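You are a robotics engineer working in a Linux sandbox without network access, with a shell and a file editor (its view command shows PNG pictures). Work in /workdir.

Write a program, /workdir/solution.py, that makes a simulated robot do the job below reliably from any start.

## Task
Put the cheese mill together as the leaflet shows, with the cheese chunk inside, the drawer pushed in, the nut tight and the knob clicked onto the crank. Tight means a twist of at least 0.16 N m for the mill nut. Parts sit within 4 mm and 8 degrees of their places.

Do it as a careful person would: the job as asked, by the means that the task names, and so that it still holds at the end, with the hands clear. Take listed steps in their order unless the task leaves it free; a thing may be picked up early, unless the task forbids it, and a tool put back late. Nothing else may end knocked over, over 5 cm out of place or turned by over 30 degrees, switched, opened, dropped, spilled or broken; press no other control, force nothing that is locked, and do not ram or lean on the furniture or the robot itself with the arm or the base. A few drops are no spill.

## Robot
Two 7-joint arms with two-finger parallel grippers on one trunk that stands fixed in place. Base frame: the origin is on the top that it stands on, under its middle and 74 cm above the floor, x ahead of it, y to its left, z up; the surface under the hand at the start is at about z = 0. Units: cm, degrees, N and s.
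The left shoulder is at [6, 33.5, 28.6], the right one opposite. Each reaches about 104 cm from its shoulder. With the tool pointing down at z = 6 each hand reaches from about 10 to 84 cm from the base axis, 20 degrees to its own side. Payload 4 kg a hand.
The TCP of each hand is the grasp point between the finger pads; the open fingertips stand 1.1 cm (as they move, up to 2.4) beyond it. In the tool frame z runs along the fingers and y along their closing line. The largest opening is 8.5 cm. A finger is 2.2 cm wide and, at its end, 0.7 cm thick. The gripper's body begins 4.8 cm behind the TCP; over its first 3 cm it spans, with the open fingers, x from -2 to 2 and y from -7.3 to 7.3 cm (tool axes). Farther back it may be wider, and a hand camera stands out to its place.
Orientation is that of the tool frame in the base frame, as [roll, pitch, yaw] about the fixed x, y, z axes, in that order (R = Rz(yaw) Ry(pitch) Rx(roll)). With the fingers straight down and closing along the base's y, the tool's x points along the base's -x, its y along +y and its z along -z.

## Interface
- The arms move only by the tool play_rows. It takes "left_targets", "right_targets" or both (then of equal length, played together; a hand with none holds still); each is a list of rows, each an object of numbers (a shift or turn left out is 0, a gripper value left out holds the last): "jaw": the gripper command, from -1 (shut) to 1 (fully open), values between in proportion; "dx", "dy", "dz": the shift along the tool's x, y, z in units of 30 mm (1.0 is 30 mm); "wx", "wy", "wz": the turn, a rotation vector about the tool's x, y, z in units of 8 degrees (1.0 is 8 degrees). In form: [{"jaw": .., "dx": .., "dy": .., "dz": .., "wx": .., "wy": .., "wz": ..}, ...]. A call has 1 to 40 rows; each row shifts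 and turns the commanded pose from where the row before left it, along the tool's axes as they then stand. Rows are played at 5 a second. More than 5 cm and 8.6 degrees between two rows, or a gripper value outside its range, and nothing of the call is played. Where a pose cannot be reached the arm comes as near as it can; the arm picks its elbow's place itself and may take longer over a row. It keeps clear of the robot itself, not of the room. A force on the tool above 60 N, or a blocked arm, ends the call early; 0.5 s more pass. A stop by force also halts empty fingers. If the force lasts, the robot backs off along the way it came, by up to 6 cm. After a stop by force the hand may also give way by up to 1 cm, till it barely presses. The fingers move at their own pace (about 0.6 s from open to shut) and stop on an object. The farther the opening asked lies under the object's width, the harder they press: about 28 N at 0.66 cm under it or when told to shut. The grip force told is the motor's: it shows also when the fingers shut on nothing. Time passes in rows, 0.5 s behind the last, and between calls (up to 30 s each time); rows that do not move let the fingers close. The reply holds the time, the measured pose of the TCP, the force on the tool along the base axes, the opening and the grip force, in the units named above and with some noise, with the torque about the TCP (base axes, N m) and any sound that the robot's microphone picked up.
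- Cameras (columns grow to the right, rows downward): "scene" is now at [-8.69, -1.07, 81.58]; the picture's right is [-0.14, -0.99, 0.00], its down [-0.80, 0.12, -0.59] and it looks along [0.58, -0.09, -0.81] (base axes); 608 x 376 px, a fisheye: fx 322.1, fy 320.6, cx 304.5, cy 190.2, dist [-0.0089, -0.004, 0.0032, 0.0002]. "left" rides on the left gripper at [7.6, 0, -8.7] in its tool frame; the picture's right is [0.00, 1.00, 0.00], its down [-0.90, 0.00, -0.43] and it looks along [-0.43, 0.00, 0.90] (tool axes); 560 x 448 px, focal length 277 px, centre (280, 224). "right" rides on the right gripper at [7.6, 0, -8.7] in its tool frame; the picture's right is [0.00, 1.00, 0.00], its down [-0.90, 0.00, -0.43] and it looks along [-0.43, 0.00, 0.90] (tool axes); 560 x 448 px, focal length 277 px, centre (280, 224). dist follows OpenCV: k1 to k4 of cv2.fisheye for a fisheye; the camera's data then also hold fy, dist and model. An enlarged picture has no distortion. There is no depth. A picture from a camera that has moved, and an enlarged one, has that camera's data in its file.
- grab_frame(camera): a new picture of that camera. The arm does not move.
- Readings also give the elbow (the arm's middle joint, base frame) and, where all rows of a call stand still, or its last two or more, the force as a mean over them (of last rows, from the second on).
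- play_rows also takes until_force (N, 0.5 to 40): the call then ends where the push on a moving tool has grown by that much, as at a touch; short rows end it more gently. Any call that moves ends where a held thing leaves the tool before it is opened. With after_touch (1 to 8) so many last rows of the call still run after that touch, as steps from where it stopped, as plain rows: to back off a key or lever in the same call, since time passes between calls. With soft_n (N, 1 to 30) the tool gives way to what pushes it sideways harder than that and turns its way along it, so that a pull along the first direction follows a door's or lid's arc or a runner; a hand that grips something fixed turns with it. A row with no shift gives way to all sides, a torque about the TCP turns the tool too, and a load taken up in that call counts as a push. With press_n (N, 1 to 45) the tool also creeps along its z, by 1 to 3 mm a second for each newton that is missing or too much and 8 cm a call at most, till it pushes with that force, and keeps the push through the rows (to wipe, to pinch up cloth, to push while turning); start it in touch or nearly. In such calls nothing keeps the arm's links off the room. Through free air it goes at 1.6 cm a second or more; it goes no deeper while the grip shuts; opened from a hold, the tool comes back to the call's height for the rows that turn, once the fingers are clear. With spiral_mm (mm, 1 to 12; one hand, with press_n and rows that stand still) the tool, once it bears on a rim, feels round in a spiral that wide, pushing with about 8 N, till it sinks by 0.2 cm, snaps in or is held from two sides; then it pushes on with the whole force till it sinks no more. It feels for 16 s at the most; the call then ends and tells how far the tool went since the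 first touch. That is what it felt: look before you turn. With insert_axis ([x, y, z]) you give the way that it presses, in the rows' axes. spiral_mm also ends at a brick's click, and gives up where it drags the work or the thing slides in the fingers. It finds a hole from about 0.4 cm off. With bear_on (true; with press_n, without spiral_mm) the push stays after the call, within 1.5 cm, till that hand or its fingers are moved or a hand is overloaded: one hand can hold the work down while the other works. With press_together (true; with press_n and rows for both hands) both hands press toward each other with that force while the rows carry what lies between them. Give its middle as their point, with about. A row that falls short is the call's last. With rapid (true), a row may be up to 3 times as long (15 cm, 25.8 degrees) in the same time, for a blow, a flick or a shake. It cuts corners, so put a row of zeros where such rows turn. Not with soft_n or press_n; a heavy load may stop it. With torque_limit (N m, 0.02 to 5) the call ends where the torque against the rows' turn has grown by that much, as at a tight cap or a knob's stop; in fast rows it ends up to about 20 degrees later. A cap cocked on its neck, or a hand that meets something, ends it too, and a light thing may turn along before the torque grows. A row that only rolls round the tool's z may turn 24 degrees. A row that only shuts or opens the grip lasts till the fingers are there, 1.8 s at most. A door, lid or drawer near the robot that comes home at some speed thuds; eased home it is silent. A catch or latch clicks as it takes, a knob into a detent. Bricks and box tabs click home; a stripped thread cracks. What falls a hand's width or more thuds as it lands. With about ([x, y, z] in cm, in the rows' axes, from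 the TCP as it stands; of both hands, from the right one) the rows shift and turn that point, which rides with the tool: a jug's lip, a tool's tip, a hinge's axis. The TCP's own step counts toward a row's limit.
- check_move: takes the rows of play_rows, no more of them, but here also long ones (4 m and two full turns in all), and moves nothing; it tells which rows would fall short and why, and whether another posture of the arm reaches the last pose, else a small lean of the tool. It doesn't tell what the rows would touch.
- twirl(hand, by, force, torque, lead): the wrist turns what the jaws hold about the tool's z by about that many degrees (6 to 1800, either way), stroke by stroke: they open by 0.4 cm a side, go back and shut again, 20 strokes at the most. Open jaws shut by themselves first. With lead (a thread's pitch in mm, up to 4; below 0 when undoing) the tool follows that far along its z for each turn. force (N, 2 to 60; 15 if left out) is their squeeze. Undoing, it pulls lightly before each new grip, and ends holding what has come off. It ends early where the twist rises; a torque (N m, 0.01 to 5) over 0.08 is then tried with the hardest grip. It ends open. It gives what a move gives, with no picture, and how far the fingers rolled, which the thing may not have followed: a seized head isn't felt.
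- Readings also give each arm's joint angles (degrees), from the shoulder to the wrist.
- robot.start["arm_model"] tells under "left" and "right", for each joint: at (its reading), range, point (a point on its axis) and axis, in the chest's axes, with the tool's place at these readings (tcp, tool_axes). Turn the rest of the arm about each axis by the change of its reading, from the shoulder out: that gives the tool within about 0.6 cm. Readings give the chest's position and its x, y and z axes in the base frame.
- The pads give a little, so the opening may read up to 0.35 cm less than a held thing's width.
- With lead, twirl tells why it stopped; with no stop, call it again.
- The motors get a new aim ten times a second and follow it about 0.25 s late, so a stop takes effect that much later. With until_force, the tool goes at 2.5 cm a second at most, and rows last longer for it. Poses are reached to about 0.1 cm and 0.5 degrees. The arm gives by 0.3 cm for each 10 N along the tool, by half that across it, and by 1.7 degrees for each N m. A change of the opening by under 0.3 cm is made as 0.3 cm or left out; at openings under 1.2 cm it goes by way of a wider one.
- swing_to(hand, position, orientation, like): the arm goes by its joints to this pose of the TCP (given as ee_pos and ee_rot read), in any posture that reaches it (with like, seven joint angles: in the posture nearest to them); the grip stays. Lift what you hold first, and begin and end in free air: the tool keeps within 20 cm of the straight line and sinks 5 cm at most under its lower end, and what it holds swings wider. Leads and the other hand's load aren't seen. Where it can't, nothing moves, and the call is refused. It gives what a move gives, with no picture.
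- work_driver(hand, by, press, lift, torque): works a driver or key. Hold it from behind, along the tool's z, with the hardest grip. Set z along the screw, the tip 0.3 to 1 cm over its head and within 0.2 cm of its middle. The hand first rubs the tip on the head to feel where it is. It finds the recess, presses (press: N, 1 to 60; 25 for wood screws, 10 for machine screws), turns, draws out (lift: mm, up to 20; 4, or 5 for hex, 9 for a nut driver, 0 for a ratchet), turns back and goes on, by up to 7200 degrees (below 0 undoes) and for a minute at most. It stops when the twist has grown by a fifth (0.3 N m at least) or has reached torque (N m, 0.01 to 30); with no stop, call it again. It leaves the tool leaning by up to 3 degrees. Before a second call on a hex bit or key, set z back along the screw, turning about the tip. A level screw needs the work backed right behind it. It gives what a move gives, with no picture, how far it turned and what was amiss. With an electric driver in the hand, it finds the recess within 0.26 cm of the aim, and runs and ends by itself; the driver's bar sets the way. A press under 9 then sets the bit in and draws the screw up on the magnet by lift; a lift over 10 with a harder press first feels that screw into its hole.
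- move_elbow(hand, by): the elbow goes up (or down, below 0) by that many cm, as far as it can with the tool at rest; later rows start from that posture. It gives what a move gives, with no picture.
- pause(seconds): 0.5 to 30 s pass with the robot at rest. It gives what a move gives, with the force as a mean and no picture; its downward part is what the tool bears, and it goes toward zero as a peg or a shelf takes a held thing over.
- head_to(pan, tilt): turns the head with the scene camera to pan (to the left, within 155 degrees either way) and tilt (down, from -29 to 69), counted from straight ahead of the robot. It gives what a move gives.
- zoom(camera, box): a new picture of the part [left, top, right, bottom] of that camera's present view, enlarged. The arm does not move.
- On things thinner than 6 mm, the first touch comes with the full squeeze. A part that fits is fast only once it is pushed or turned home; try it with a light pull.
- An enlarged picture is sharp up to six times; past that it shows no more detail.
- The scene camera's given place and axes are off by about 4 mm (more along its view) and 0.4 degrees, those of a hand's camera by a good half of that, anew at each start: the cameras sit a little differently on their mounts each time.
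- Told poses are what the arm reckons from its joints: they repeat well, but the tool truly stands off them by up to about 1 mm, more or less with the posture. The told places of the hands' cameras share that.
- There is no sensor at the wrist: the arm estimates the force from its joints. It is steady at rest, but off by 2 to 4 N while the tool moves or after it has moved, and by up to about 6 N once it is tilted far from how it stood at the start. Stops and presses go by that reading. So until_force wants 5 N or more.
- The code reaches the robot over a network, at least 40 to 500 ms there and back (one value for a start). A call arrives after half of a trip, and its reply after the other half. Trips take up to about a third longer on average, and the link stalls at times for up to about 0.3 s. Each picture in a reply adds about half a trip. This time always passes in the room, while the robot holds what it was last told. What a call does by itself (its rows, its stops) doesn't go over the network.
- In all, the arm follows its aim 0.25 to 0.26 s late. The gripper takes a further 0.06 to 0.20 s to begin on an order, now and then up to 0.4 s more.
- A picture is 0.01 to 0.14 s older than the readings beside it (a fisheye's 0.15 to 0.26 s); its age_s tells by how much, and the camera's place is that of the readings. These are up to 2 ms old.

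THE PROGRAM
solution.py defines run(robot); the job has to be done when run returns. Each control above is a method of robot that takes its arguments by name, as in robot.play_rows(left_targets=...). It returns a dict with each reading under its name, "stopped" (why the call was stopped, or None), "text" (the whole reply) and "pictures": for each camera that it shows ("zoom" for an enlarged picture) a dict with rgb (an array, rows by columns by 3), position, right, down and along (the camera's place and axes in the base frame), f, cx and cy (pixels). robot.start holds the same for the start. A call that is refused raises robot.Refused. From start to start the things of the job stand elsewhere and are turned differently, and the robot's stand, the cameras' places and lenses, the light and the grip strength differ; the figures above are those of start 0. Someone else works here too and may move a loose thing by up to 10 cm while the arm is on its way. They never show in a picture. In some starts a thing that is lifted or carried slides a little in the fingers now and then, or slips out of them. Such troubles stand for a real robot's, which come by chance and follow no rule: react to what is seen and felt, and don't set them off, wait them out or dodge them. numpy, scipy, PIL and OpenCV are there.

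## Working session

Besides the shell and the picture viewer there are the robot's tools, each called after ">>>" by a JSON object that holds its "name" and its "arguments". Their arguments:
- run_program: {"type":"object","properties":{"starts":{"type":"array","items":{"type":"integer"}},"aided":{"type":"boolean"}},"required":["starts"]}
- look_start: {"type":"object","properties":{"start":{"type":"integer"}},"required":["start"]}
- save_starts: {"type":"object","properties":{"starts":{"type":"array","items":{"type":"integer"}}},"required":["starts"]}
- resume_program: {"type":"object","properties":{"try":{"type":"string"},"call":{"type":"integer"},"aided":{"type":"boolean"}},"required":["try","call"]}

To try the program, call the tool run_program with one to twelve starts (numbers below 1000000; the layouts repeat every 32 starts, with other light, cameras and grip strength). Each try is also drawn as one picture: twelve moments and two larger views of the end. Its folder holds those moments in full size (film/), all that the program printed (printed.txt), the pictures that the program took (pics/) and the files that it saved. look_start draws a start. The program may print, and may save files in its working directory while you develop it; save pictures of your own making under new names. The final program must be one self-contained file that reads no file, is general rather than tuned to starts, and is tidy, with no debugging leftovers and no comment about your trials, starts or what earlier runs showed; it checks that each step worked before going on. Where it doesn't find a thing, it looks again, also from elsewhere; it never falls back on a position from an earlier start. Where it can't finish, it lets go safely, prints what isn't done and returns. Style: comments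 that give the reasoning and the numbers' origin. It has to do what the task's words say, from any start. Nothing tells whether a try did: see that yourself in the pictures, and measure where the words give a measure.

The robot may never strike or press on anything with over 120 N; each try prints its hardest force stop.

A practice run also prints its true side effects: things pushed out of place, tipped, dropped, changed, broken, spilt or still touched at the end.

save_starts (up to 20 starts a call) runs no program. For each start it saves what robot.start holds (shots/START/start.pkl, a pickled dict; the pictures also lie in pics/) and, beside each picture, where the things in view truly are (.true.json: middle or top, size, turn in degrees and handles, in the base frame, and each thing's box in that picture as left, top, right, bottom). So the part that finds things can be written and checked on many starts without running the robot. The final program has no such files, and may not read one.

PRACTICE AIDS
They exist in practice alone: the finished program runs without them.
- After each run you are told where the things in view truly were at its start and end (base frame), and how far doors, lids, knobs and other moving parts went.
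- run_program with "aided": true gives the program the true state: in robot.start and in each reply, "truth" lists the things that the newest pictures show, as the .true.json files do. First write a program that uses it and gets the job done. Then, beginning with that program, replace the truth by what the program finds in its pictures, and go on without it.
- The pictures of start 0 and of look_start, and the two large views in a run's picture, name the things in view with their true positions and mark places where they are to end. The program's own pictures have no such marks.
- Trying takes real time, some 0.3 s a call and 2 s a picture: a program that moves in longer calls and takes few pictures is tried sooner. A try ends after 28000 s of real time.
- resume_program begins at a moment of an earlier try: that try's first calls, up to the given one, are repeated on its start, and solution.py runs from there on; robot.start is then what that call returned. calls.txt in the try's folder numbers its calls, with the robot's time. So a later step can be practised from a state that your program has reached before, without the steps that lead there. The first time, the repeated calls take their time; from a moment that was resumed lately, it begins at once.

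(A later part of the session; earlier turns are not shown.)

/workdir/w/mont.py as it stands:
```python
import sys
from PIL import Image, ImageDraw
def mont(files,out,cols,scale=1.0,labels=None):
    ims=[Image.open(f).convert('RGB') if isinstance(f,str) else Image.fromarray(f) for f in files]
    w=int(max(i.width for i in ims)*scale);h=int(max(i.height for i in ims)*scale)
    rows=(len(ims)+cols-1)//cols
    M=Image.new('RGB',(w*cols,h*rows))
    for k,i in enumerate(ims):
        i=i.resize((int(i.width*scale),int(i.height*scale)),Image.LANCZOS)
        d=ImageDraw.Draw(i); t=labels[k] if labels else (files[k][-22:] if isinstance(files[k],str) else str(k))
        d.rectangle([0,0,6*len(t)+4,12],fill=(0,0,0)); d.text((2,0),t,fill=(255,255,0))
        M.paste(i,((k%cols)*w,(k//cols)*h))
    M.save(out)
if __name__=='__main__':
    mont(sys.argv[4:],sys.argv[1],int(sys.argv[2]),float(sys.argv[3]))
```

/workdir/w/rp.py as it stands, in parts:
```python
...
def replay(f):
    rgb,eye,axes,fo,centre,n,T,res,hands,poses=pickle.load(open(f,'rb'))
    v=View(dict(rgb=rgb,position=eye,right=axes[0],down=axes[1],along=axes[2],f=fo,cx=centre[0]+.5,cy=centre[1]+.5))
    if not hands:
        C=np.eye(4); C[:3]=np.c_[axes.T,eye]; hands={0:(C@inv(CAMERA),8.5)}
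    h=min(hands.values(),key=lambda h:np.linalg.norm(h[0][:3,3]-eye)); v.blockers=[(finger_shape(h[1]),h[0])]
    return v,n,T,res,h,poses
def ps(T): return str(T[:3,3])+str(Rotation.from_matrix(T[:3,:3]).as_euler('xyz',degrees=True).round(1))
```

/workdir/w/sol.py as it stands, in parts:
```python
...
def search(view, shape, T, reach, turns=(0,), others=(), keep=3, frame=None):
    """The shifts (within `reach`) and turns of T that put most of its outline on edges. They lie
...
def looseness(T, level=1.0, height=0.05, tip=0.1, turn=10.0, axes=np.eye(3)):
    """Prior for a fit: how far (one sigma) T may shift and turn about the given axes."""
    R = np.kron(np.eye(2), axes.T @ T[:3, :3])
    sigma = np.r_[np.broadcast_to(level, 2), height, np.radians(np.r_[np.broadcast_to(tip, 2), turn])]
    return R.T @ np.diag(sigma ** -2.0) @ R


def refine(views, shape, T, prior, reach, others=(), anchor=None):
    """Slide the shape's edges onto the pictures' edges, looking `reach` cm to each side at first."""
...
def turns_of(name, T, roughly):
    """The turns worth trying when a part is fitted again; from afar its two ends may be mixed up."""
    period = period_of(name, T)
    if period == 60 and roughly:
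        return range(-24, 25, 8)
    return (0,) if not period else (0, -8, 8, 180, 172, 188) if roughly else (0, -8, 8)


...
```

```bash
cd /workdir; ls runs/039_start73 | head -60; sed -n 1,60p runs/039_start73/log.txt | cut -c1-220; cat w/rp.py
```

```text
calls.txt
film
film.png
fit001.pkl
fit001_find_furniture_mill.jpg
fit002.pkl
fit002_find_furniture_mill.jpg
fit003.pkl
fit003_find_furniture_mill.jpg
fit004.pkl
fit004_find_furniture_mill.jpg
fit005.pkl
fit005_find_furniture_leaflet.jpg
fit006.pkl
fit006_calibrate_mill.jpg
fit007.pkl
fit007_calibrate_mill.jpg
fit008.pkl
fit008_calibrate_mill.jpg
fit009.pkl
fit009_calibrate_mill.jpg
fit010.pkl
fit010_calibrate_mill.jpg
fit011.pkl
fit011_calibrate_mill.jpg
fit012.pkl
fit012_measure_leaflet_leaflet.jpg
fit014.pkl
fit014_inspect_disc.jpg
fit015.pkl
fit015_inspect_disc.jpg
fit016.pkl
fit016_see_load_disc.jpg
fit017.pkl
fit017_see_load_disc.jpg
fit021.pkl
fit021_inspect_drawer.jpg
fit026.pkl
fit026_inspect_drawer.jpg
fit027.pkl
fit027_inspect_drawer.jpg
fit028.pkl
fit028_see_seat_mill.jpg
fit029.pkl
fit029_see_load_drawer.jpg
fit030.pkl
fit030_see_load_drawer.jpg
fit031.pkl
fit031_see_load_drawer.jpg
fit036.pkl
fit036_inspect_drawer.jpg
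fit040.pkl
fit040_inspect_drawer.jpg
fit041.pkl
fit041_inspect_drawer.jpg
fit042.pkl
fit042_see_seat_mill.jpg
fit043.pkl
fit043_see_load_drawer.jpg
fit044.pkl
#1 t2 l 5r  [39.92 22.91 40.09] [-179.9 0.1 -179.9] F[-1 0 -1] o8.53 
#2 t3 r 2r  [42.89 -16.72 40.07] [179.9 0.0 179.9] F[-4 0 -1] o8.53 
#3 t10 l swing_to  [37.18 26.34 68.68] [-172.4 -54.2 -12.3] F[-1 3 2] o8.53 q[-3 -25 -10 75 1 75 -0] 
#4 t18 r swing_to  [37.21 -26.29 68.74] [171.7 -54.4 12.9] F[-2 3 2] o8.53 q[-4 -25 -11 75 -0 75 0] 
   fit1 find_furniture mill sup 0.88 seen 1.00 [60.27 -3.50 0.00] [-0.0 -0.0 89.7] moved [-0.00 0.00 0.00] 0.0deg
   fit2 find_furniture mill sup 0.60 seen 1.00 [60.29 -3.52 0.00] [-0.0 0.0 179.2] moved [0.01 -0.02 -0.00] 0.5deg
   fit3 find_furniture mill sup 0.74 seen 1.00 [60.27 -3.52 0.00] [0.0 0.0 -90.4] moved [-0.00 -0.02 -0.00] 0.1deg
   fit4 find_furniture mill sup 0.68 seen 1.00 [60.27 -3.52 0.00] [0.0 -0.0 -1.1] moved [-0.01 -0.03 0.00] 0.8deg
   fit5 find_furniture leaflet sup 0.88 seen 1.00 [60.39 -21.51 -0.04] [-0.0 0.1 89.6] moved [0.01 -0.01 -0.02] 0.1deg
> calibrate left
#9 t42 l jaw1.00  [37.18 26.34 68.69] [-172.3 -54.2 -12.4] F[-1 2 2] o8.53 
#10 t47 l swing_to  [60.24 -3.54 24.38] [-179.8 0.2 -120.0] F[-0 0 1] o8.53 q[29 55 -20 32 16 94 80] 
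#11 t48 l 1r  [60.31 -3.40 24.28] [179.9 0.0 -119.9] F[-0 -0 2] o8.53 
   fit6 calibrate mill sup 0.93 seen 1.00 [59.95 -3.08 0.25] [0.1 -0.1 90.1] moved [-0.32 0.42 0.25] 0.4deg
#13 t53 l 18r  [60.29 -3.59 24.28] [179.8 0.1 -30.1] F[-0 0 0] o8.53 
   fit7 calibrate mill sup 0.91 seen 1.00 [60.15 -3.00 0.18] [-0.1 -0.0 90.0] moved [-0.12 0.50 0.18] 0.4deg
#15 t59 l 19r  [60.26 -3.58 24.39] [179.8 0.0 59.8] F[-0 0 -0] o8.53 
   fit8 calibrate mill sup 0.90 seen 0.99 [60.10 -2.79 0.21] [-0.3 -0.3 90.1] moved [-0.17 0.71 0.21] 0.5deg
   mount [0.05 -0.02 0.24 -0.12 -0.07 -0.04] mill [60.03 -2.94 0.01] [-0.1 -0.1 90.1]
> calibrate right
#17 t60 r jaw1.00  [37.22 -26.29 68.74] [171.7 -54.3 13.0] F[-2 3 2] o8.53 
#18 t66 l swing_to  [37.20 26.33 68.69] [-172.3 -54.4 -12.2] F[-0 3 2] o8.53 q[-3 -25 -11 75 0 75 -0] 
#19 t70 r swing_to  [60.01 -2.92 24.39] [-180.0 0.2 0.0] F[-1 -1 -0] o8.53 q[40 48 30 48 -22 88 -18] 
#20 t71 r 1r  [60.01 -2.91 24.34] [-179.9 0.2 0.0] F[-1 -0 0] o8.53 
   fit9 calibrate mill sup 0.91 seen 1.00 [60.29 -2.90 -0.14] [-0.4 -0.1 89.8] moved [0.27 0.04 -0.15] 0.4deg
#22 t76 r 18r  [60.05 -2.95 24.29] [180.0 0.0 89.9] F[-2 2 2] o8.53 
   fit10 calibrate mill sup 0.92 seen 1.00 [59.92 -2.82 -0.14] [-0.1 -0.5 89.9] moved [-0.10 0.11 -0.14] 0.4deg
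#24 t82 r 18r  [60.08 -2.97 24.44] [-180.0 0.2 -179.9] F[-1 2 -1] o8.53 
   fit11 calibrate mill sup 0.89 seen 1.00 [59.75 -3.17 -0.13] [0.4 -0.2 89.8] moved [-0.28 -0.24 -0.14] 0.6deg
   mount [0.18 0.08 -0.05 -0.37 -0.08 -0.04] mill [60.03 -3.05 -0.00] [0.0 -0.1 89.8]
> measure_leaflet
#26 t83 r jaw1.00  [60.07 -2.97 24.36] [-180.0 0.1 -180.0] F[-2 2 -0] o8.53 
#27 t89 r swing_to  [64.86 28.00 41.51] [120.5 -51.6 113.0] F[-4 5 2] o8.53 q[39 38 -10 72 -55 -2 96] 
#28 t94 r swing_to  [46.26 -11.30 31.65] [-179.8 -59.8 -45.5] F[-0 1 -1] o8.53 q[52 30 -16 96 -120 -91 48] 
   fit12 measure_leaflet leaflet sup 0.97 seen 0.96 [60.76 -21.50 -0.15] [-0.0 0.1 89.7] moved [0.37 0.00 -0.12] 0.1deg err[0.70 -0.24 -0.14]
== drawer at call 29 cpu 22 mem 255 177
> fit drawer
> take disc left w1.6 tilt 10 slant 0 seat False
#30 t98 l jaw-0.32  [37.22 26.33 68.70] [-172.3 -54.4 -12.2] F[-0 3 2] o2.93 
#31 t102 r swing_to  [68.49 -12.57 58.77] [-101.1 -43.2 -88.6] F[-2 2 2] o8.53 q[26 13 -13 89 -86 -45 35] 
#32 t105 r swing_to  [62.96 -20.20 82.93] [-68.2 -57.7 -96.7] F[-1 6 4] o8.53 q[1 -4 -11 82 -54 0 23] 
#33 t110 r swing_to  [37.19 -26.31 68.70] [172.5 -54.3 12.2] F[-0 4 2] o8.53 q[-4 -25 -11 75 -1 75 0] 
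#34 t114 l swing_to  [64.87 16.25 16.86] [179.8 -9.9 -14.5] F[-0 1 2] o2.93 q[16 40 0 74 -0 55 -1] 
   fit13 watch disc sup 0.94 seen 1.00 [64.49 16.79 -0.00] [-0.0 0.0 0.7] moved [-0.67 0.62 -0.00] 0.0deg err[-0.01 -0.01 -0.00]
   fit14 inspect disc sup 0.94 seen 1.00 [64.47 16.81 -0.10] [0.0 0.0 0.7] moved [-0.02 0.02 -0.10] 0.0deg err[-0.03 0.01 -0.10]
#37 t116 l 1r  [64.23 16.81 16.89] [179.8 -10.0 -14.4] F[0 0 -0] o2.93 
#38 t118 l 6r  [64.19 16.92 4.90] [179.8 -9.9 -14.4] F[-1 0 0] o2.93 
   fit15 inspect disc sup 0.98 seen 0.91 [64.47 16.81 -0.15] [0.0 0.0 0.7] moved [0.00 0.00 -0.05] 0.0deg err[-0.03 0.01 -0.15]
#40 t119 l 1r  [64.33 16.92 4.60] [179.8 -10.0 -14.4] F[-1 1 1] o2.93 
#41 t121 l 5r {'until_force': 9} [64.21 16.88 2.74] [179.8 -9.9 -14.4] F[-2 1 2] o2.93 
#42 t122 l jaw-1.00  [64.26 16.86 2.85] [179.8 -10.0 -14.4] F[-1 0 5] o1.55 
#43 t124 l 3r  [64.13 16.85 4.88] [179.8 -9.9 -14.5] F[-2 0 -0] o1.55 
#44 t126 l 6r  [64.28 16.91 16.81] [179.8 -9.9 -14.4] F[-0 1 0] o1.55 
> set_down left 
#45 t128 l swing_to  [75.79 18.84 17.02] [179.9 -10.2 -14.9] F[-1 0 -0] o1.55 q[11 56 -0 44 -1 71 4] 
   fit16 see_load disc sup 0.98 seen 0.69 [76.06 18.76 14.01] [0.2 0.0 1.3] moved [0.05 -0.02 -0.02] 1.1deg err[-0.04 0.06 -0.19]
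#47 t131 l 7r  [75.66 18.81 4.58] [179.9 -10.3 -15.0] F[1 0 0] o1.55 
   fit17 see_load disc sup 0.99 seen 0.70 [75.96 18.74 1.57] [0.2 -0.0 1.1] moved [0.03 0.01 0.01] 1.0deg err[-0.04 0.03 -0.13]
#49 t134 l 7r {'until_force': 7} [75.68 18.73 3.24] [179.9 -10.2 -14.9] F[-0 0 1] o1.55 
#50 t136 l 4r  [75.68 18.84 2.91] [179.9 -10.2 -14.9] F[-0 0 1] o1.55 
from dev import *
def replay(f):
    rgb,eye,axes,fo,centre,n,T,res,hands,poses=pickle.load(open(f,'rb'))
    v=View(dict(rgb=rgb,position=eye,right=axes[0],down=axes[1],along=axes[2],f=fo,cx=centre[0]+.5,cy=centre[1]+.5))
    if not hands:
        C=np.eye(4); C[:3]=np.c_[axes.T,eye]; hands={0:(C@inv(CAMERA),8.5)}
    h=min(hands.values(),key=lambda h:np.linalg.norm(h[0][:3,3]-eye)); v.blockers=[(finger_shape(h[1]),h[0])]
    return v,n,T,res,h,poses
def ps(T): return str(T[:3,3])+str(Rotation.from_matrix(T[:3,:3]).as_euler('xyz',degrees=True).round(1))
```

```bash
cd /workdir; grep -n -E 'drawer' runs/039_start73/log.txt | cut -c1-200 | head -40; python3 w/mont.py /tmp/m.png 3 0.9 runs/039_start73/fit021_*.jpg runs/039_start73/fit026_*.jpg runs/039_start73/fit027_*.jpg runs/039_start73/fit029_*.jpg runs/039_start73/fit036_*.jpg runs/039_start73/fit040_*.jpg
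```

```text
36:== drawer at call 29 cpu 22 mem 255 177
37:> fit drawer
64:> take drawer left w5.8 tilt 20 slant 0 seat True
67:   fit18 watch drawer sup 0.81 seen 1.00 [47.88 16.21 0.01] [0.0 -0.0 0.3] moved [-0.48 0.63 0.01] 0.1deg err[-0.10 0.01 -0.01]
70:   fit21 inspect drawer sup 0.74 seen 1.00 [47.95 16.21 -0.03] [0.0 -0.0 -179.7] moved [0.06 0.00 -0.05] 180.0deg err[-2.07 0.01 -0.05]
73:> take drawer left w5.8 tilt 0 slant 0 seat True
76:   fit22 watch drawer sup 0.78 seen 1.00 [47.94 16.23 -0.02] [0.0 -0.0 0.2] moved [-0.01 0.02 0.01] 180.0deg err[-0.04 0.03 -0.04]
80:   fit26 inspect drawer sup 0.68 seen 1.00 [47.98 16.23 -0.04] [-0.0 -0.0 -179.8] moved [0.03 -0.00 -0.02] 180.0deg err[-2.04 0.02 -0.06]
83:   fit27 inspect drawer sup 0.60 seen 1.00 [47.98 16.33 -0.16] [-0.0 -0.0 -179.8] moved [0.00 0.10 -0.12] 0.0deg err[-2.04 0.13 -0.18]
93:   fit29 see_load drawer sup 0.59 seen 0.85 [60.08 6.40 2.72] [0.2 23.9 90.2] moved [-0.01 -0.30 0.04] 23.9deg err[-0.02 1.81 -0.96]
104:   fit30 see_load drawer sup 0.39 seen 0.86 [60.16 22.69 14.38] [-0.1 17.7 89.6] moved [-0.00 -0.28 0.28] 17.8deg err[-0.03 1.97 -0.33]
106:   fit31 see_load drawer sup 0.42 seen 0.97 [60.10 22.68 1.70] [-0.2 21.8 89.5] moved [0.00 -0.22 0.26] 22.0deg err[0.01 2.05 -0.52]
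111:> take drawer left w5.8 tilt 35 slant 0 seat True
115:   fit32 watch drawer sup 0.85 seen 1.00 [60.03 22.99 0.01] [-0.0 0.0 -90.3] moved [-0.09 0.07 0.01] 179.7deg err[0.02 -0.03 -0.01]
119:   fit36 inspect drawer sup 0.84 seen 1.00 [60.04 23.00 0.01] [0.0 -0.0 -90.3] moved [0.01 0.00 0.01] 0.0deg err[0.03 -0.02 -0.01]
121:> search_for drawer
124:> identify drawer 
129:   ident1 drawer sup 0.85 lean 1 low -0.16 [60.02 21.99 1.62] true [60.00 22.00 1.70]
131:> take drawer left w5.8 tilt 20 slant 0 seat True
134:   fit37 watch drawer sup 0.83 seen 1.00 [60.01 23.03 -0.08] [-0.5 -1.0 -90.0] moved [0.00 0.05 -0.00] 0.2deg err[0.03 0.04 -0.08]
137:   fit40 inspect drawer sup 0.90 seen 1.00 [60.03 23.05 -0.06] [-0.5 -1.0 -90.2] moved [0.02 0.02 0.02] 0.2deg err[0.04 0.06 -0.07]
140:   fit41 inspect drawer sup 0.77 seen 1.00 [60.02 23.05 -0.05] [-0.5 -1.0 -90.2] moved [-0.01 0.00 0.01] 0.0deg err[0.03 0.06 -0.06]
151:   fit43 see_load drawer sup 0.66 seen 0.49 [60.05 6.50 2.81] [0.2 -0.3 89.7] moved [0.00 -0.02 -0.02] 0.3deg err[-0.04 -0.09 -0.00]
160:> push_drawer
169:> confirm left drawer
170:> see_at_mill drawer left
171:   fit44 check drawer sup 0.98 seen 0.41 [59.97 -2.42 0.97] [-0.1 -0.7 90.4] moved [-0.06 0.08 -0.03] 0.8deg err[0.06 0.08 -0.04]
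```

View /tmp/m.png

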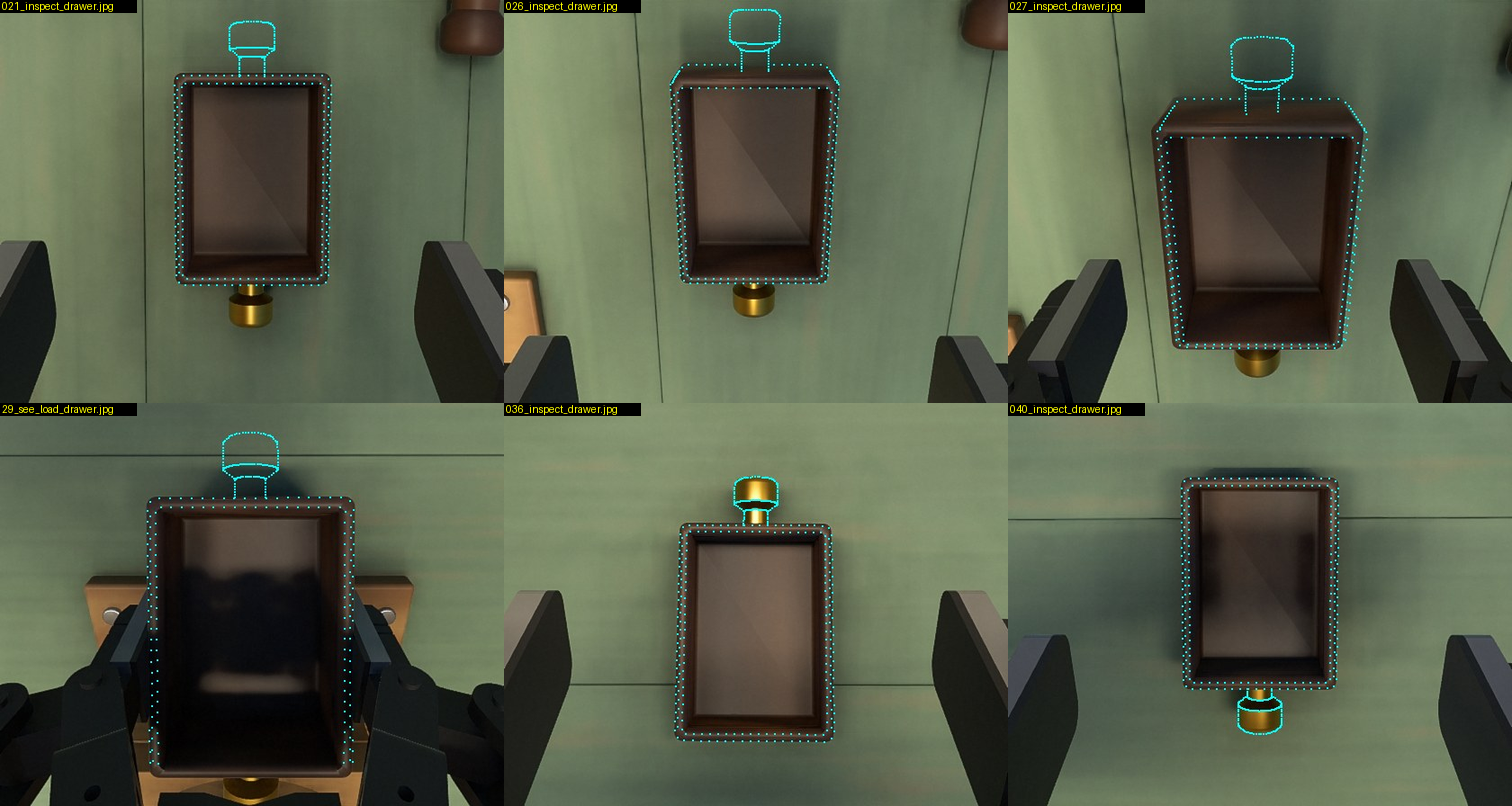

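```bash
cd /workdir/w; cat > t60.py <<'E'
from rp import *
for f in ('021','026'):
    v,n,T,res,h,poses=replay(f'../runs/039_start73/fit{f}.pkl')
    print(n,ps(T))
    shape=SHAPES[n]; reach=max(1,shape.radius/3); print(reach)
    for turn in (0,-8,8,180,172,188):
        for U in search(v,shape,T,reach,(turn,),(),keep=2):
            ft=refine([v],shape,U,looseness(U),0.3)
            print(turn,ps(U),'->',ps(ft.pose),round(ft.support,2),round(ft.length),round((ft.support-.25)*ft.length))
    print([ps(U) for U in search(v,shape,T,reach,turns_of(n,T,True),())])
E
python3 t60.py 2>&1 | tail -40
```

```text
drawer [47.88 16.21  0.01][ 0.  -0.   0.3]
1.94526490626741
0 [47.88 16.21  0.01][ 0.  -0.   0.3] -> [47.87 16.21  0.02][ 0.  -0.   0.3] 0.65 2206 891
0 [46.18 16.21  0.01][ 0.  -0.   0.3] -> [46.25 16.2  -0.  ][ 0.  -0.   0.2] 0.4 2228 335
-8 [47.89 16.35  0.01][ 0.  -0.  -7.7] -> [47.9  16.32  0.01][ 0.  -0.  -6.3] 0.34 2204 194
-8 [48.62 16.35  0.01][ 0.  -0.  -7.7] -> [48.59 16.33  0.01][ 0.  -0.  -6.4] 0.24 2195 -33
8 [47.89 15.82  0.01][ 0.  -0.   8.3] -> [47.94 15.88  0.01][ 0.  -0.   7.2] 0.34 2204 187
8 [46.19 16.31  0.01][ 0.  -0.   8.3] -> [46.18 16.3   0.01][ 0.  -0.   5.8] 0.21 2230 -85
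180 [47.98 16.22  0.01][   0.    -0.  -179.7] -> [47.85 16.21 -0.01][   0.    -0.  -179.8] 0.7 2230 1009
180 [49.68 16.22  0.01][   0.    -0.  -179.7] -> [49.63 16.22 -0.01][   0.    -0.  -179.8] 0.42 2228 374
172 [47.97 16.56  0.01][  0.   -0.  172.3] -> [47.95 16.49  0.01][  0.   -0.  174.1] 0.29 2228 89
172 [47.97 16.07  0.01][  0.   -0.  172.3] -> [47.97 16.15  0.01][  0.   -0.  175.4] 0.36 2230 255
188 [47.97 16.36  0.01][   0.    -0.  -171.7] -> [47.96 16.29  0.01][   0.    -0.  -174.4] 0.36 2231 235
188 [48.45 16.36  0.01][   0.    -0.  -171.7] -> [48.33 16.29  0.01][   0.    -0.  -174.4] 0.29 2233 86
['[47.88 16.21  0.01][ 0.  -0.   0.3]', '[47.98 16.22  0.01][   0.    -0.  -179.7]', '[47.89 15.82  0.01][ 0.  -0.   8.3]']
drawer [47.94 16.23 -0.02][ 0.  -0.   0.2]
1.94526490626741
0 [47.94 16.23 -0.02][ 0.  -0.   0.2] -> [47.93 16.23 -0.01][ 0.  -0.   0.2] 0.62 2194 806
0 [46.24 16.23 -0.02][ 0.  -0.   0.2] -> [46.31 16.22 -0.03][ 0.  -0.   0.2] 0.44 2286 433
-8 [47.95 16.62 -0.02][ 0.  -0.  -7.8] -> [47.97 16.54 -0.02][ 0.  -0.  -5.9] 0.29 2182 93
-8 [46.25 16.13 -0.02][ 0.  -0.  -7.8] -> [46.3  16.14 -0.02][ 0.  -0.  -5.8] 0.29 2297 81
8 [47.95 15.6  -0.02][ 0.  -0.   8.2] -> [48.   15.61 -0.01][-0.  -0.   7.5] 0.26 2183 22
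8 [47.71 16.09 -0.02][ 0.  -0.   8.2] -> [47.76 16.14 -0.02][ 0.  -0.   5.8] 0.31 2203 138
180 [48.03 16.24 -0.02][   0.    -0.  -179.8] -> [47.98 16.23 -0.04][  -0.    -0.  -179.8] 0.68 2283 977
180 [49.74 16.24 -0.02][   0.    -0.  -179.8] -> [49.5  16.24 -0.03][   0.    -0.  -179.8] 0.42 2188 378
172 [48.03 16.58 -0.02][  0.   -0.  172.2] -> [47.97 16.53 -0.02][  0.   -0.  173.9] 0.26 2275 28
172 [48.03 16.1  -0.02][  0.   -0.  172.2] -> [47.97 16.16 -0.03][  0.   -0.  176.3] 0.38 2277 299
188 [48.02 16.14 -0.02][   0.    -0.  -171.8] -> [47.97 16.17 -0.02][   0.    -0.  -175.2] 0.35 2274 216
188 [49.24 16.14 -0.02][   0.    -0.  -171.8] -> [49.2  16.15 -0.02][   0.    -0.  -172.6] 0.21 2223 -99
['[47.94 16.23 -0.02][ 0.  -0.   0.2]', '[48.03 16.24 -0.02][   0.    -0.  -179.8]', '[46.24 16.23 -0.02][ 0.  -0.   0.2]']
```

```bash
cd /workdir; grep -hE 'fit[0-9]+ (watch|inspect) ' runs/02[2-9]_*/log.txt runs/03*_*/log.txt | awk '{d=""; for(i=1;i<=NF;i++) if($i ~ /deg$/){d=$i; sub("deg","",d)}; k=$2" "$3; n[k]++; if(d+0>150) f[k]++} END{for(k in n) print k, n[k], f[k]+0}' | sort; grep -E 'fit[0-9]+ (inspect) .* 1[5-8][0-9]\.[0-9]deg' runs/02[2-9]_*/log.txt runs/03*_*/log.txt | cut -c1-200; sed -n 1,212p w/src/d_find.py
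```

```text
inspect barrel 166 4
inspect cheese 277 36
inspect crank 173 0
inspect disc 208 0
inspect drawer 267 14
inspect knob 294 2
inspect lid 172 0
inspect nut 290 0
inspect plate 174 0
watch barrel 235 7
watch cheese 298 83
watch crank 299 0
watch disc 243 0
watch drawer 222 24
watch knob 433 23
watch lid 230 0
watch nut 347 1
watch plate 206 0
runs/022_start1/log.txt:   fit52 inspect drawer sup 0.18 seen 1.00 [20.49 2.52 0.00] [-0.0 0.0 90.1] moved [1.03 -1.36 -0.00] 169.2deg err[2.99 -2.56 -1.22]
runs/022_start1/log.txt:   fit64 inspect drawer sup 0.20 seen 1.00 [20.44 2.24 0.00] [-0.0 0.0 90.5] moved [1.04 -1.65 -0.00] 169.8deg err[2.93 -2.84 -1.22]
runs/022_start2/log.txt:   fit75 inspect knob sup 0.57 seen 1.00 [33.01 -21.89 -0.00] [-0.0 0.0 40.5] moved [-0.02 -0.02 -0.00] 169.5deg err[0.01 0.11 -0.05]
runs/024_start1/log.txt:   fit44 inspect cheese sup 0.92 seen 1.00 [9.57 16.51 -0.02] [0.0 -0.1 18.2] moved [0.10 0.00 0.01] 179.2deg err[-0.03 0.01 -0.02]
runs/024_start1/log.txt:   fit55 inspect cheese sup 0.96 seen 1.00 [11.91 11.72 0.01] [0.0 -0.0 -0.4] moved [0.06 -0.08 0.01] 178.5deg err[0.01 0.02 0.01]
runs/024_start13/log.txt:   fit95 inspect knob sup 0.09 seen 0.93 [28.78 54.67 1.38] [169.6 88.1 2.7] moved [1.96 -0.10 0.00] 173.5deg err[7.37 99.12 0.03]
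runs/024_start8/log.txt:   fit45 inspect cheese sup 0.94 seen 1.00 [65.01 -14.72 0.02] [0.0 -0.0 165.8] moved [-0.12 0.06 0.01] 179.5deg err[0.01 -0.12 0.02]
runs/025_start11/log.txt:   fit92 inspect cheese sup 0.92 seen 1.00 [59.80 -11.33 0.88] [-109.8 -87.2 140.6] moved [2.92 1.68 0.00] 179.7deg err[0.04 0.10 -0.04]
runs/025_start18/log.txt:   fit112 inspect cheese sup 0.92 seen 1.00 [71.77 -5.69 0.81] [113.4 -88.4 82.4] moved [-3.30 -0.90 -0.02] 179.5deg err[0.01 -0.02 -0.10]
runs/025_start18/log.txt:   fit117 inspect cheese sup 0.90 seen 1.00 [71.76 -5.66 0.80] [101.3 -87.3 94.5] moved [-3.29 -0.91 -0.01] 177.6deg err[-0.00 0.00 -0.11]
runs/025_start18/log.txt:   fit147 inspect cheese sup 0.85 seen 1.00 [53.56 22.85 0.87] [-96.6 85.8 84.2] moved [3.42 0.13 -0.04] 178.4deg err[0.06 -0.07 -0.05]
runs/025_start18/log.txt:   fit177 inspect cheese sup 0.84 seen 1.00 [53.36 22.49 0.85] [-93.3 86.7 87.0] moved [3.39 0.10 -0.07] 178.9deg err[0.06 -0.02 -0.06]
runs/025_start18/log.txt:   fit185 inspect cheese sup 0.82 seen 1.00 [53.44 22.90 0.85] [97.8 86.1 -82.9] moved [3.36 -0.17 -0.06] 177.9deg err[0.04 -0.08 -0.06]
runs/025_start18/log.txt:   fit193 inspect cheese sup 0.88 seen 1.00 [53.36 22.69 0.86] [95.1 86.5 -85.1] moved [3.38 -0.11 -0.06] 178.7deg err[0.06 -0.10 -0.05]
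runs/025_start18/log.txt:   fit209 inspect cheese sup 0.85 seen 1.00 [53.37 22.87 0.86] [100.2 85.5 -80.9] moved [3.42 -0.02 -0.05] 179.4deg err[0.07 -0.10 -0.06]
runs/025_start18/log.txt:   fit217 inspect cheese sup 0.85 seen 1.00 [53.38 22.68 0.85] [98.4 86.9 -81.7] moved [3.40 0.06 -0.06] 179.5deg err[-0.02 -0.12 -0.07]
runs/027_start18/log.txt:   fit81 inspect barrel sup 0.67 seen 1.00 [86.58 9.50 3.54] [-0.1 89.3 -143.1] moved [5.63 4.22 -0.09] 179.8deg err[0.08 0.09 -0.12]
runs/029_start1/log.txt:   fit108 inspect cheese sup 0.95 seen 1.00 [5.50 13.63 0.80] [-88.9 76.1 -89.1] moved [-3.41 0.20 -0.09] 178.1deg err[-2.40 -2.87 -0.89]
runs/029_start1/log.txt:   fit126 inspect cheese sup 0.82 seen 1.00 [6.71 14.32 0.83] [-146.4 89.0 38.6] moved [3.40 0.27 -0.02] 179.8deg err[-4.58 -2.33 -0.90]
runs/029_start1/log.txt:   fit129 inspect cheese sup 0.86 seen 1.00 [3.41 14.02 0.82] [-166.4 89.1 -161.6] moved [-3.39 -0.30 0.00] 179.7deg err[-4.50 -2.33 -0.90]
runs/029_start1/log.txt:   fit131 inspect cheese sup 0.80 seen 1.00 [6.72 14.39 0.82] [-177.3 89.2 7.7] moved [3.41 0.32 0.00] 179.9deg err[-4.57 -2.26 -0.90]
runs/029_start13/log.txt:   fit17 inspect drawer sup 0.73 seen 0.53 [36.16 21.84 -0.10] [-0.0 0.0 40.5] moved [-0.00 -0.03 -0.10] 179.8deg err[1.64 1.31 -0.12]
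runs/029_start13/log.txt:   fit23 inspect drawer sup 0.77 seen 1.00 [36.05 21.87 -0.11] [-0.0 0.0 40.8] moved [0.03 0.07 -0.03] 179.7deg err[1.52 1.33 -0.13]
runs/029_start13/log.txt:   fit85 inspect cheese sup 0.90 seen 1.00 [17.65 13.92 0.69] [90.6 80.7 -33.4] moved [1.95 2.76 -0.11] 177.8deg err[-0.00 -0.09 -0.21]
runs/029_start13/log.txt:   fit101 inspect cheese sup 0.85 seen 1.00 [43.04 22.96 0.89] [-95.8 88.1 173.4] moved [-0.03 3.40 -0.02] 179.1deg err[0.11 -0.14 -0.02]
runs/029_start13/log.txt:   fit120 inspect cheese sup 0.96 seen 1.00 [45.45 16.30 0.66] [-91.6 79.7 0.1] moved [0.07 -3.42 -0.07] 178.3deg err[0.20 -0.10 -0.25]
runs/029_start13/log.txt:   fit125 inspect cheese sup 1.00 seen 1.00 [43.16 21.83 0.00] [0.0 0.0 -136.6] moved [-0.07 -0.08 0.01] 179.5deg err[0.15 0.03 0.00]
runs/029_start16/log.txt:   fit49 inspect cheese sup 1.00 seen 1.00 [96.46 -15.39 0.90] [-16.0 -88.5 -162.2] moved [-3.36 -0.11 0.15] 179.9deg err[0.06 -0.03 0.05]
runs/029_start16/log.txt:   fit56 inspect cheese sup 1.00 seen 1.00 [89.51 -15.03 0.91] [78.0 -87.9 100.0] moved [-3.40 0.11 -0.01] 179.8deg err[0.10 0.01 0.03]
runs/029_start16/log.txt:   fit61 inspect cheese sup 1.00 seen 1.00 [89.77 -13.25 0.90] [-11.9 -89.6 -168.2] moved [-3.39 0.02 -0.02] 179.7deg err[0.07 -0.06 0.01]
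runs/029_start16/log.txt:   fit66 inspect cheese sup 1.00 seen 1.00 [89.75 -13.24 0.91] [4.6 -89.4 175.4] moved [-3.40 -0.01 -0.02] 180.0deg err[0.05 -0.04 0.03]
runs/029_start16/log.txt:   fit71 inspect cheese sup 1.00 seen 1.00 [89.69 -13.32 0.92] [9.8 -88.8 170.4] moved [-3.39 -0.01 -0.00] 180.0deg err[0.09 -0.01 0.05]
runs/029_start16/log.txt:   fit74 inspect cheese sup 1.00 seen 1.00 [89.68 -14.84 0.96] [4.3 -89.2 179.7] moved [-3.39 -0.24 -0.02] 180.0deg err[0.07 -0.03 0.08]
runs/029_start16/log.txt:   fit79 inspect cheese sup 1.00 seen 1.00 [89.77 -13.31 0.91] [2.9 -89.5 178.3] moved [-3.40 -0.08 -0.01] 179.6deg err[0.07 -0.07 0.03]
runs/029_start16/log.txt:   fit84 inspect cheese sup 1.00 seen 1.00 [89.70 -13.21 0.90] [5.0 -89.3 174.9] moved [-3.39 0.00 -0.02] 180.0deg err[0.10 -0.01 0.02]
runs/029_start16/log.txt:   fit89 inspect cheese sup 1.00 seen 1.00 [89.74 -13.21 0.91] [-0.9 -89.2 -179.0] moved [-3.41 -0.01 -0.01] 180.0deg err[0.04 -0.00 0.04]
runs/029_start16/log.txt:   fit246 inspect barrel sup 0.44 seen 1.00 [2.26 16.00 3.56] [0.0 89.9 77.2] moved [-1.57 -6.78 -0.13] 179.9deg err[0.04 0.01 -0.13]
runs/029_start16/log.txt:   fit248 inspect barrel sup 0.44 seen 1.00 [2.30 16.00 3.53] [-88.4 86.9 -11.2] moved [-1.61 -6.90 0.02] 179.8deg err[0.08 0.01 -0.17]
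runs/029_start16/log.txt:   fit293 inspect barrel sup 0.44 seen 1.00 [2.29 15.99 3.57] [-0.0 89.9 77.1] moved [-1.56 -6.79 -0.12] 179.9deg err[0.07 0.00 -0.13]
runs/029_start9/log.txt:   fit40 inspect drawer sup 0.86 seen 1.00 [41.04 13.73 -0.07] [-0.5 0.1 173.9] moved [0.06 0.03 -0.00] 179.9deg err[-1.98 0.32 -0.10]
runs/029_start9/log.txt:   fit82 inspect cheese sup 0.97 seen 1.00 [86.65 4.35 0.83] [-131.9 88.4 2.1] moved [2.38 -2.46 -0.03] 179.9deg err[-0.03 -0.03 -0.10]
runs/031_start12/log.txt:   fit15 inspect drawer sup 0.72 seen 0.52 [19.26 34.48 -0.08] [0.0 0.0 37.2] moved [0.02 -0.04 -0.08] 179.8deg err[1.58 1.30 -0.10]
runs/031_start12/log.txt:   fit21 inspect drawer sup 0.59 seen 0.94 [19.22 34.48 0.05] [0.7 0.3 -142.8] moved [-0.11 -0.23 0.01] 180.0deg err[-0.11 0.08 0.02]
runs/031_start12/log.txt:   fit25 inspect drawer sup 0.66 seen 0.92 [19.44 34.68 0.15] [0.7 0.3 -142.7] moved [0.06 0.04 0.09] 179.3deg err[0.11 0.27 0.12]
runs/031_start12/log.txt:   fit32 inspect drawer sup 0.79 seen 1.00 [39.14 10.37 -0.10] [-0.0 -0.0 134.0] moved [0.06 -0.04 -0.09] 179.8deg err[0.03 0.00 -0.12]
runs/031_start13/log.txt:   fit17 inspect drawer sup 0.76 seen 0.91 [36.15 21.89 0.07] [-0.0 0.0 -139.4] moved [-0.18 -0.13 0.04] 180.0deg err[0.08 0.02 0.05]
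runs/032_start16/log.txt:   fit21 inspect drawer sup 0.81 seen 1.00 [70.24 15.83 -0.02] [0.0 -0.0 95.1] moved [-0.01 -0.05 -0.02] 179.9deg err[-0.15 1.95 -0.04]
runs/032_start16/log.txt:   fit52 inspect cheese sup 0.91 seen 1.00 [72.68 -15.81 -0.04] [-0.5 -0.1 116.7] moved [-0.05 0.13 0.01] 179.2deg err[-0.03 -0.11 -0.04]
runs/032_start42/log.txt:   fit43 inspect cheese sup 0.94 seen 1.00 [74.05 -12.38 0.02] [-0.0 -0.0 -46.7] moved [0.03 -0.14 0.02] 179.0deg err[0.05 -0.08 0.02]
runs/032_start43/log.txt:   fit42 inspect cheese sup 0.96 seen 1.00 [54.29 -14.60 0.01] [0.0 -0.0 30.7] moved [0.07 0.05 0.01] 179.7deg err[-0.01 -0.00 0.01]
runs/033_start41/log.txt:   fit21 inspect drawer sup 0.82 seen 1.00 [47.91 16.24 -0.02] [0.0 0.0 -179.6] moved [-0.01 -0.00 -0.02] 179.9deg err[-2.11 0.04 -0.04]
runs/033_start41/log.txt:   fit64 inspect cheese sup 0.72 seen 0.72 [58.08 -2.87 5.95] [-0.1 -0.1 -178.5] moved [0.01 -0.07 -0.00] 177.8deg err[0.08 0.13 -0.05]
runs/033_start49/log.txt:   fit45 inspect cheese sup 0.87 seen 1.00 [21.31 24.32 0.02] [0.0 0.0 177.6] moved [-0.09 0.01 0.01] 179.2deg err[0.01 -0.08 0.02]
runs/037_start39/log.txt:   fit35 inspect cheese sup 1.00 seen 1.00 [12.68 20.48 0.00] [0.0 -0.0 -145.7] moved [-0.04 -0.10 0.01] 179.4deg err[-0.02 -0.02 0.00]
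runs/039_start73/log.txt:   fit21 inspect drawer sup 0.74 seen 1.00 [47.95 16.21 -0.03] [0.0 -0.0 -179.7] moved [0.06 0.00 -0.05] 180.0deg err[-2.07 0.01 -0.05]
runs/039_start73/log.txt:   fit26 inspect drawer sup 0.68 seen 1.00 [47.98 16.23 -0.04] [-0.0 -0.0 -179.8] moved [0.03 -0.00 -0.02] 180.0deg err[-2.04 0.02 -0.06]
# ---------------------------------------------------------------------- finding the things

# Colours as ranges of log(red / green), log(blue / green) and log(green), each less the
# table's value in the same picture, which takes out the light and the camera's colour cast.
STEEL = ((0.08, 0.27), (0.07, 0.35), (-0.6, 2))
BLACK = ((0.05, 0.27), (0.06, 0.35), (-3, -0.45))
BROWN = ((0.22, 0.62), (-0.25, 0.2), (-3, -0.2))
BRASS = ((0.1, 0.55), (-1.5, -0.3), (-1.2, 2))
PALE = ((0.1, 0.45), (-0.5, 0.05), (-0.8, 2))
RED = ((0.6, 3), (-0.4, 0.5), (-3, 2))
PINK = ((0.35, 3), (0.05, 0.5), (-0.6, 2))
GLASS = ((-0.08, 0.09), (0.06, 0.2), (-1, 1))
WOOD = ((0.2, 0.65), (-0.6, -0.05), (-1.2, 1))
PAPER = ((0.06, 0.27), (0.08, 0.27), (0.1, 2))
COLOURS = {'drawer': [BROWN, BRASS], 'disc': [STEEL], 'cheese': [PALE], 'barrel': [GLASS],
           'plate': [BLACK], 'lid': [RED, PINK], 'crank': [STEEL], 'nut': [BRASS, PALE],
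           'knob': [BROWN], 'mill': [WOOD, STEEL], 'leaflet': [PAPER]}


def least_colour(name):
    """How well a thing's colour has to fill its silhouette; upright, the glass hardly tints the table."""
    return 0.12 if name == 'barrel' else 0.3


def log_colours(rgb):
    L = np.log(cv2.GaussianBlur(rgb.astype(np.float32), (0, 0), 0.7) + 6)
    return np.stack([L[..., 0] - L[..., 1], L[..., 2] - L[..., 1], L[..., 1]], -1)


def table_mask(colours):
    """The table is the only large green surface; a colour cast trades red for blue, so the
    sum of the two ratios tells green under any light."""
    smooth = cv2.blur(colours, (5, 5))
    green = (smooth[..., 0] + smooth[..., 1] < -0.2) & (smooth[..., 0] < 0.0) & (smooth[..., 2] > 3.8)
    return cv2.morphologyEx(green.astype(np.uint8), cv2.MORPH_OPEN, np.ones((7, 7))) > 0


class Table:
    """The table's top as a rectangle."""

    def __init__(self, views):
        points = []
        for view in views:
            mask = table_mask(log_colours(view.rgb))
            _, labels, stats, _ = cv2.connectedComponentsWithStats(mask.astype(np.uint8))
            large = np.flatnonzero(stats[1:, cv2.CC_STAT_AREA] > 0.01 * mask.size) + 1
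            v, u = np.nonzero(np.isin(labels, large))
            points.append(view.on_level(np.c_[u, v][::7], 0)[:, :2])
        points = np.vstack(points).astype(np.float32)
        if len(points) < 500:
            raise Trouble('the table is not in view')
        (x, y), size, angle = cv2.minAreaRect(points)
        self.pose, self.half = pose((x, y, 0), angle), np.array(size) / 2

    def margin(self, point):
        """How far inside the edge a point lies."""
        return (self.half - np.abs(apply(inv(self.pose), point)[..., :2])).min(-1)

    def bears(self, point):
        """Whether a thing's middle is over the top, whose edge is only known to a centimetre."""
        return self.margin(point) > 1.5

    def wall_behind(self, leaflet):
        """The wall runs along the table's edge at the leaflet's back."""
        sides = [self.pose @ pose(yaw=90 * k) @ pose((self.half[k % 2], 0, 0)) for k in range(4)]
        return Shape(block(0, 20, -150, 150, -5, 150)), min(sides, key=lambda T: T[:3, 0] @ leaflet[:3, 0])


class Finder:
    """Looks for things in a wide picture: by colour, then by outline, then by edges."""

    def __init__(self, view, table, known=()):
        self.view, self.table, self.known = view, table, list(known)
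        self.colours = log_colours(view.rgb)
        green = table_mask(self.colours)
        if green.mean() > 0.01:
            self.colours -= np.median(self.colours[green], 0)
        self.green = green.astype(np.float32)
        covered = np.zeros(green.shape, np.uint8)
        for shape, T in view.blockers + self.known:
            covered |= view.silhouette(shape, T)
        self.free = 1 - covered.astype(np.float32)

    def likeness(self, name, pixels):
        colours = self.colours
        if name == 'barrel':
            # The glass shifts the table's colour less than shade does: compare with what is near.
            near = cv2.GaussianBlur(colours * self.green[..., None], (0, 0), pixels)
            near /= cv2.GaussianBlur(self.green, (0, 0), pixels)[..., None] + 1e-3
            colours = cv2.blur(colours - near, (3, 3))
        ranges = np.array(COLOURS[name], np.float32)[:, None, None]
        outside = np.maximum(ranges[..., 0] - colours, colours - ranges[..., 1]) / [0.05, 0.05, 0.2]
        return (1 - outside.max(-1).clip(0, 1)).max(0).astype(np.float32) * self.free

    def seeds(self, like, pixels, count):
        """The places where the colour stands out most from its surroundings, at the thing's size."""
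        response = cv2.GaussianBlur(like, (0, 0), pixels / 2.5) - cv2.GaussianBlur(like, (0, 0), pixels)
        size = 2 * int(pixels / 2) + 3
        v, u = np.nonzero((response >= cv2.dilate(response, np.ones((size, size)))) & (response > 0.02))
        uv = np.c_[u, v][np.argsort(-response[v, u])]
        return uv[self.table.margin(self.view.on_level(uv, 0)) > -pixels / 6][:count]

    def match(self, like, shape, T, slack):
        """Shift T, by up to `slack`, to where the colour fills its silhouette and stops at its rim."""
        middle = apply(T, shape.middle)
        centre, scale = self.view.project(middle), self.view.scale(middle)
        edge = int(slack * scale)
        side = int(2.8 * shape.radius * scale + 12) + 2 * edge
        corner = np.round(centre - side / 2).astype(int)
        if side > 3 * self.view.size.max():
            return -1.0, T
        shrink = min(1.0, 70 / (side - 2 * edge))
        M = np.array([[shrink, 0, -corner[0] * shrink], [0, shrink, -corner[1] * shrink]])
        size = (int(side * shrink),) * 2
        colour, free = (cv2.warpAffine(a, M, size) for a in (like, self.free))
        inner = self.view.silhouette(shape, T, corner + edge, (side - 2 * edge,) * 2)
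        inner = cv2.resize(inner, None, fx=shrink, fy=shrink, interpolation=cv2.INTER_NEAREST)
        rim = cv2.dilate(inner, np.ones((9, 9))) - cv2.dilate(inner, np.ones((3, 3)))
        if not rim.any():
            return -1.0, T

        def mean(mask):
            total, shown = (cv2.matchTemplate(a, mask.astype(np.float32), cv2.TM_CCORR)
                            for a in (colour, free))
            return total / np.maximum(shown, 0.7 * mask.sum())

        _, score, _, at = cv2.minMaxLoc(mean(inner) - 0.7 * mean(rim))
        spot = self.view.on_level(centre + np.array(at) / shrink - edge, middle[2])
        return score, moved(T, spot - middle)

    def find(self, name, shape, rests, count=6):
        """Likely places of a thing as (score, pose), the best first. 1 is a perfect score."""
        view = self.view
        pixels = shape.radius * view.scale(view.on_level(view.size / 2, 0))
        like = self.likeness(name, pixels)
        found, slack = [], 0.6 * shape.radius
        for seed, (rest, period) in itertools.product(self.seeds(like, pixels, count), rests):
            middle = apply(rest, shape.middle)
            at = view.on_level(seed, middle[2]) - [0, 0, middle[2]]
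            tries = [self.match(like, shape, pose(at, yaw) @ moved(rest, -middle * [1, 1, 0]), slack)
                     for yaw in np.arange(0, max(period, 1), 12)]
            tries.sort(key=lambda t: -t[0])
            other_way = [t for t in tries if gap_between(t[1], tries[0][1])[1] > 120]
            for _, T in tries[:1] + other_way[:1]:
                score, T = self.match(like, shape, T, slack)
                if score < least_colour(name):
                    continue
                turns = (-6, 0, 6) if period else (0,)
                T = search(view, shape, T, max(0.15 * shape.radius, 0.4), turns, self.known, keep=1)[0]
                fit = refine([view], shape, T, looseness(T), max(0.3, shape.radius / 20), self.known)
                if fit.seen > 0.35 and self.table.bears(apply(fit.pose, shape.middle)):
                    weight = 0.15 if name == 'barrel' else 0.5
                    found.append((score ** weight * fit.support, fit.pose))
        return sorted(found, key=lambda f: -f[0])


def attitudes(name):
    """Lists of poses: each of a part's rests at every 15 degrees of turn, and last all else that
    it can lean in, 20 degrees apart."""
    rests = [[pose(yaw=yaw) @ R for yaw in range(0, max(period_of(name, R), 1), 15)] for R in RESTS[name]]
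    return rests + [[pose(yaw=yaw) @ resting(name, pitch, 0, spin)
                     for pitch in range(15, 90 if name in REVERSIBLE else 180, 20)
                     for yaw in np.linspace(0, 360, int(18 * np.sin(np.radians(pitch)) + 2), endpoint=False)
                     for spin in range(0, PERIOD.get(name, 1), 20)]]


def crossing(eyes, points):
    """The point nearest to the sight lines from the eyes through the points, and how far they miss
    it. Where the lines leave its height open, it keeps that of the points."""
    across_lines = [np.eye(3) - np.outer(d, d) for d in unit(np.subtract(points, eyes))]
    point = np.linalg.solve(sum(across_lines) + np.diag([0, 0, 0.01]),
                            sum(A @ eye for A, eye in zip(across_lines, eyes)) + [0, 0, 0.01 * points[0][2]])
    return point, max(np.linalg.norm(A @ (point - eye)) for A, eye in zip(across_lines, eyes))


def fit_fallen(views, name, near, table, others):
    """Fit a part that lies within 3 cm of a point, at rest or leaning on something, in close
    views; or None. Its silhouettes pick out the likely attitudes, and its edges decide between them."""
    shape, finders = SHAPES[name], [Finder(view, table, others) for view in views]
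    # Close up, glare bleaches a part, so all that is neither table nor a known thing counts, too.
    likes = [np.maximum(finder.likeness(name, shape.radius * finder.view.scale(near)),
                        0.7 * finder.free * (1 - finder.green)) for finder in finders]

    def matched(T, slack):
        scores, shifted = zip(*(finder.match(like, shape, T, slack) for finder, like in zip(finders, likes)))
        point, miss = crossing([view.eye for view in views], [middle_of(name, U) for U in shifted])
        T = moved(T, point - middle_of(name, T))
        return np.mean(scores) - 0.2 * miss - 0.1 * abs(lowest(name, T)), T

    def is_possible(fit):
        """It has its colour, and it is neither inside the table or another thing, nor in the air."""
        low, gap = lowest(name, fit.pose), min(s.distance(U, apply(fit.pose, shape.points)).min() for s, U in others)
        return (low > -0.4 and gap > -0.8 and min(low, gap) < 0.5 and fit.seen > 0.4
                and table.bears(middle_of(name, fit.pose)) and matched(fit.pose, 0.1)[0] > least_colour(name))

    *rests, leaning = (sorted((matched(moved(R, near * [1, 1, 0]), 3) for R in group), key=lambda s: -s[0])
                       for group in attitudes(name))
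    fits = []
    for _, T in leaning[:20] + [start for group in rests for start in group[:3]]:
        loose = looseness(T, height=1, tip=15, turn=15)
        fit = refine(views, shape, refine(views, shape, T, loose, 0.8, others).pose, loose, 0.3, others)
        rest = settled(name, fit.pose, rests_like(name, fit.pose)[0])
        at_rest = refine(views, shape, rest, looseness(rest, tip=1), 0.3, others)
        fits.append(at_rest if at_rest.support > fit.support - 0.05 else fit)
    best = likeliest(filter(is_possible, fits))
    if best:
        # Views from different postures disagree by about 1 mm, which must not count against it.
        loose = looseness(best.pose, level=0.1, tip=1, turn=1)
        best.support = np.mean([refine([view], shape, best.pose, loose, 0.2, others).support for view in views])
    return best
```

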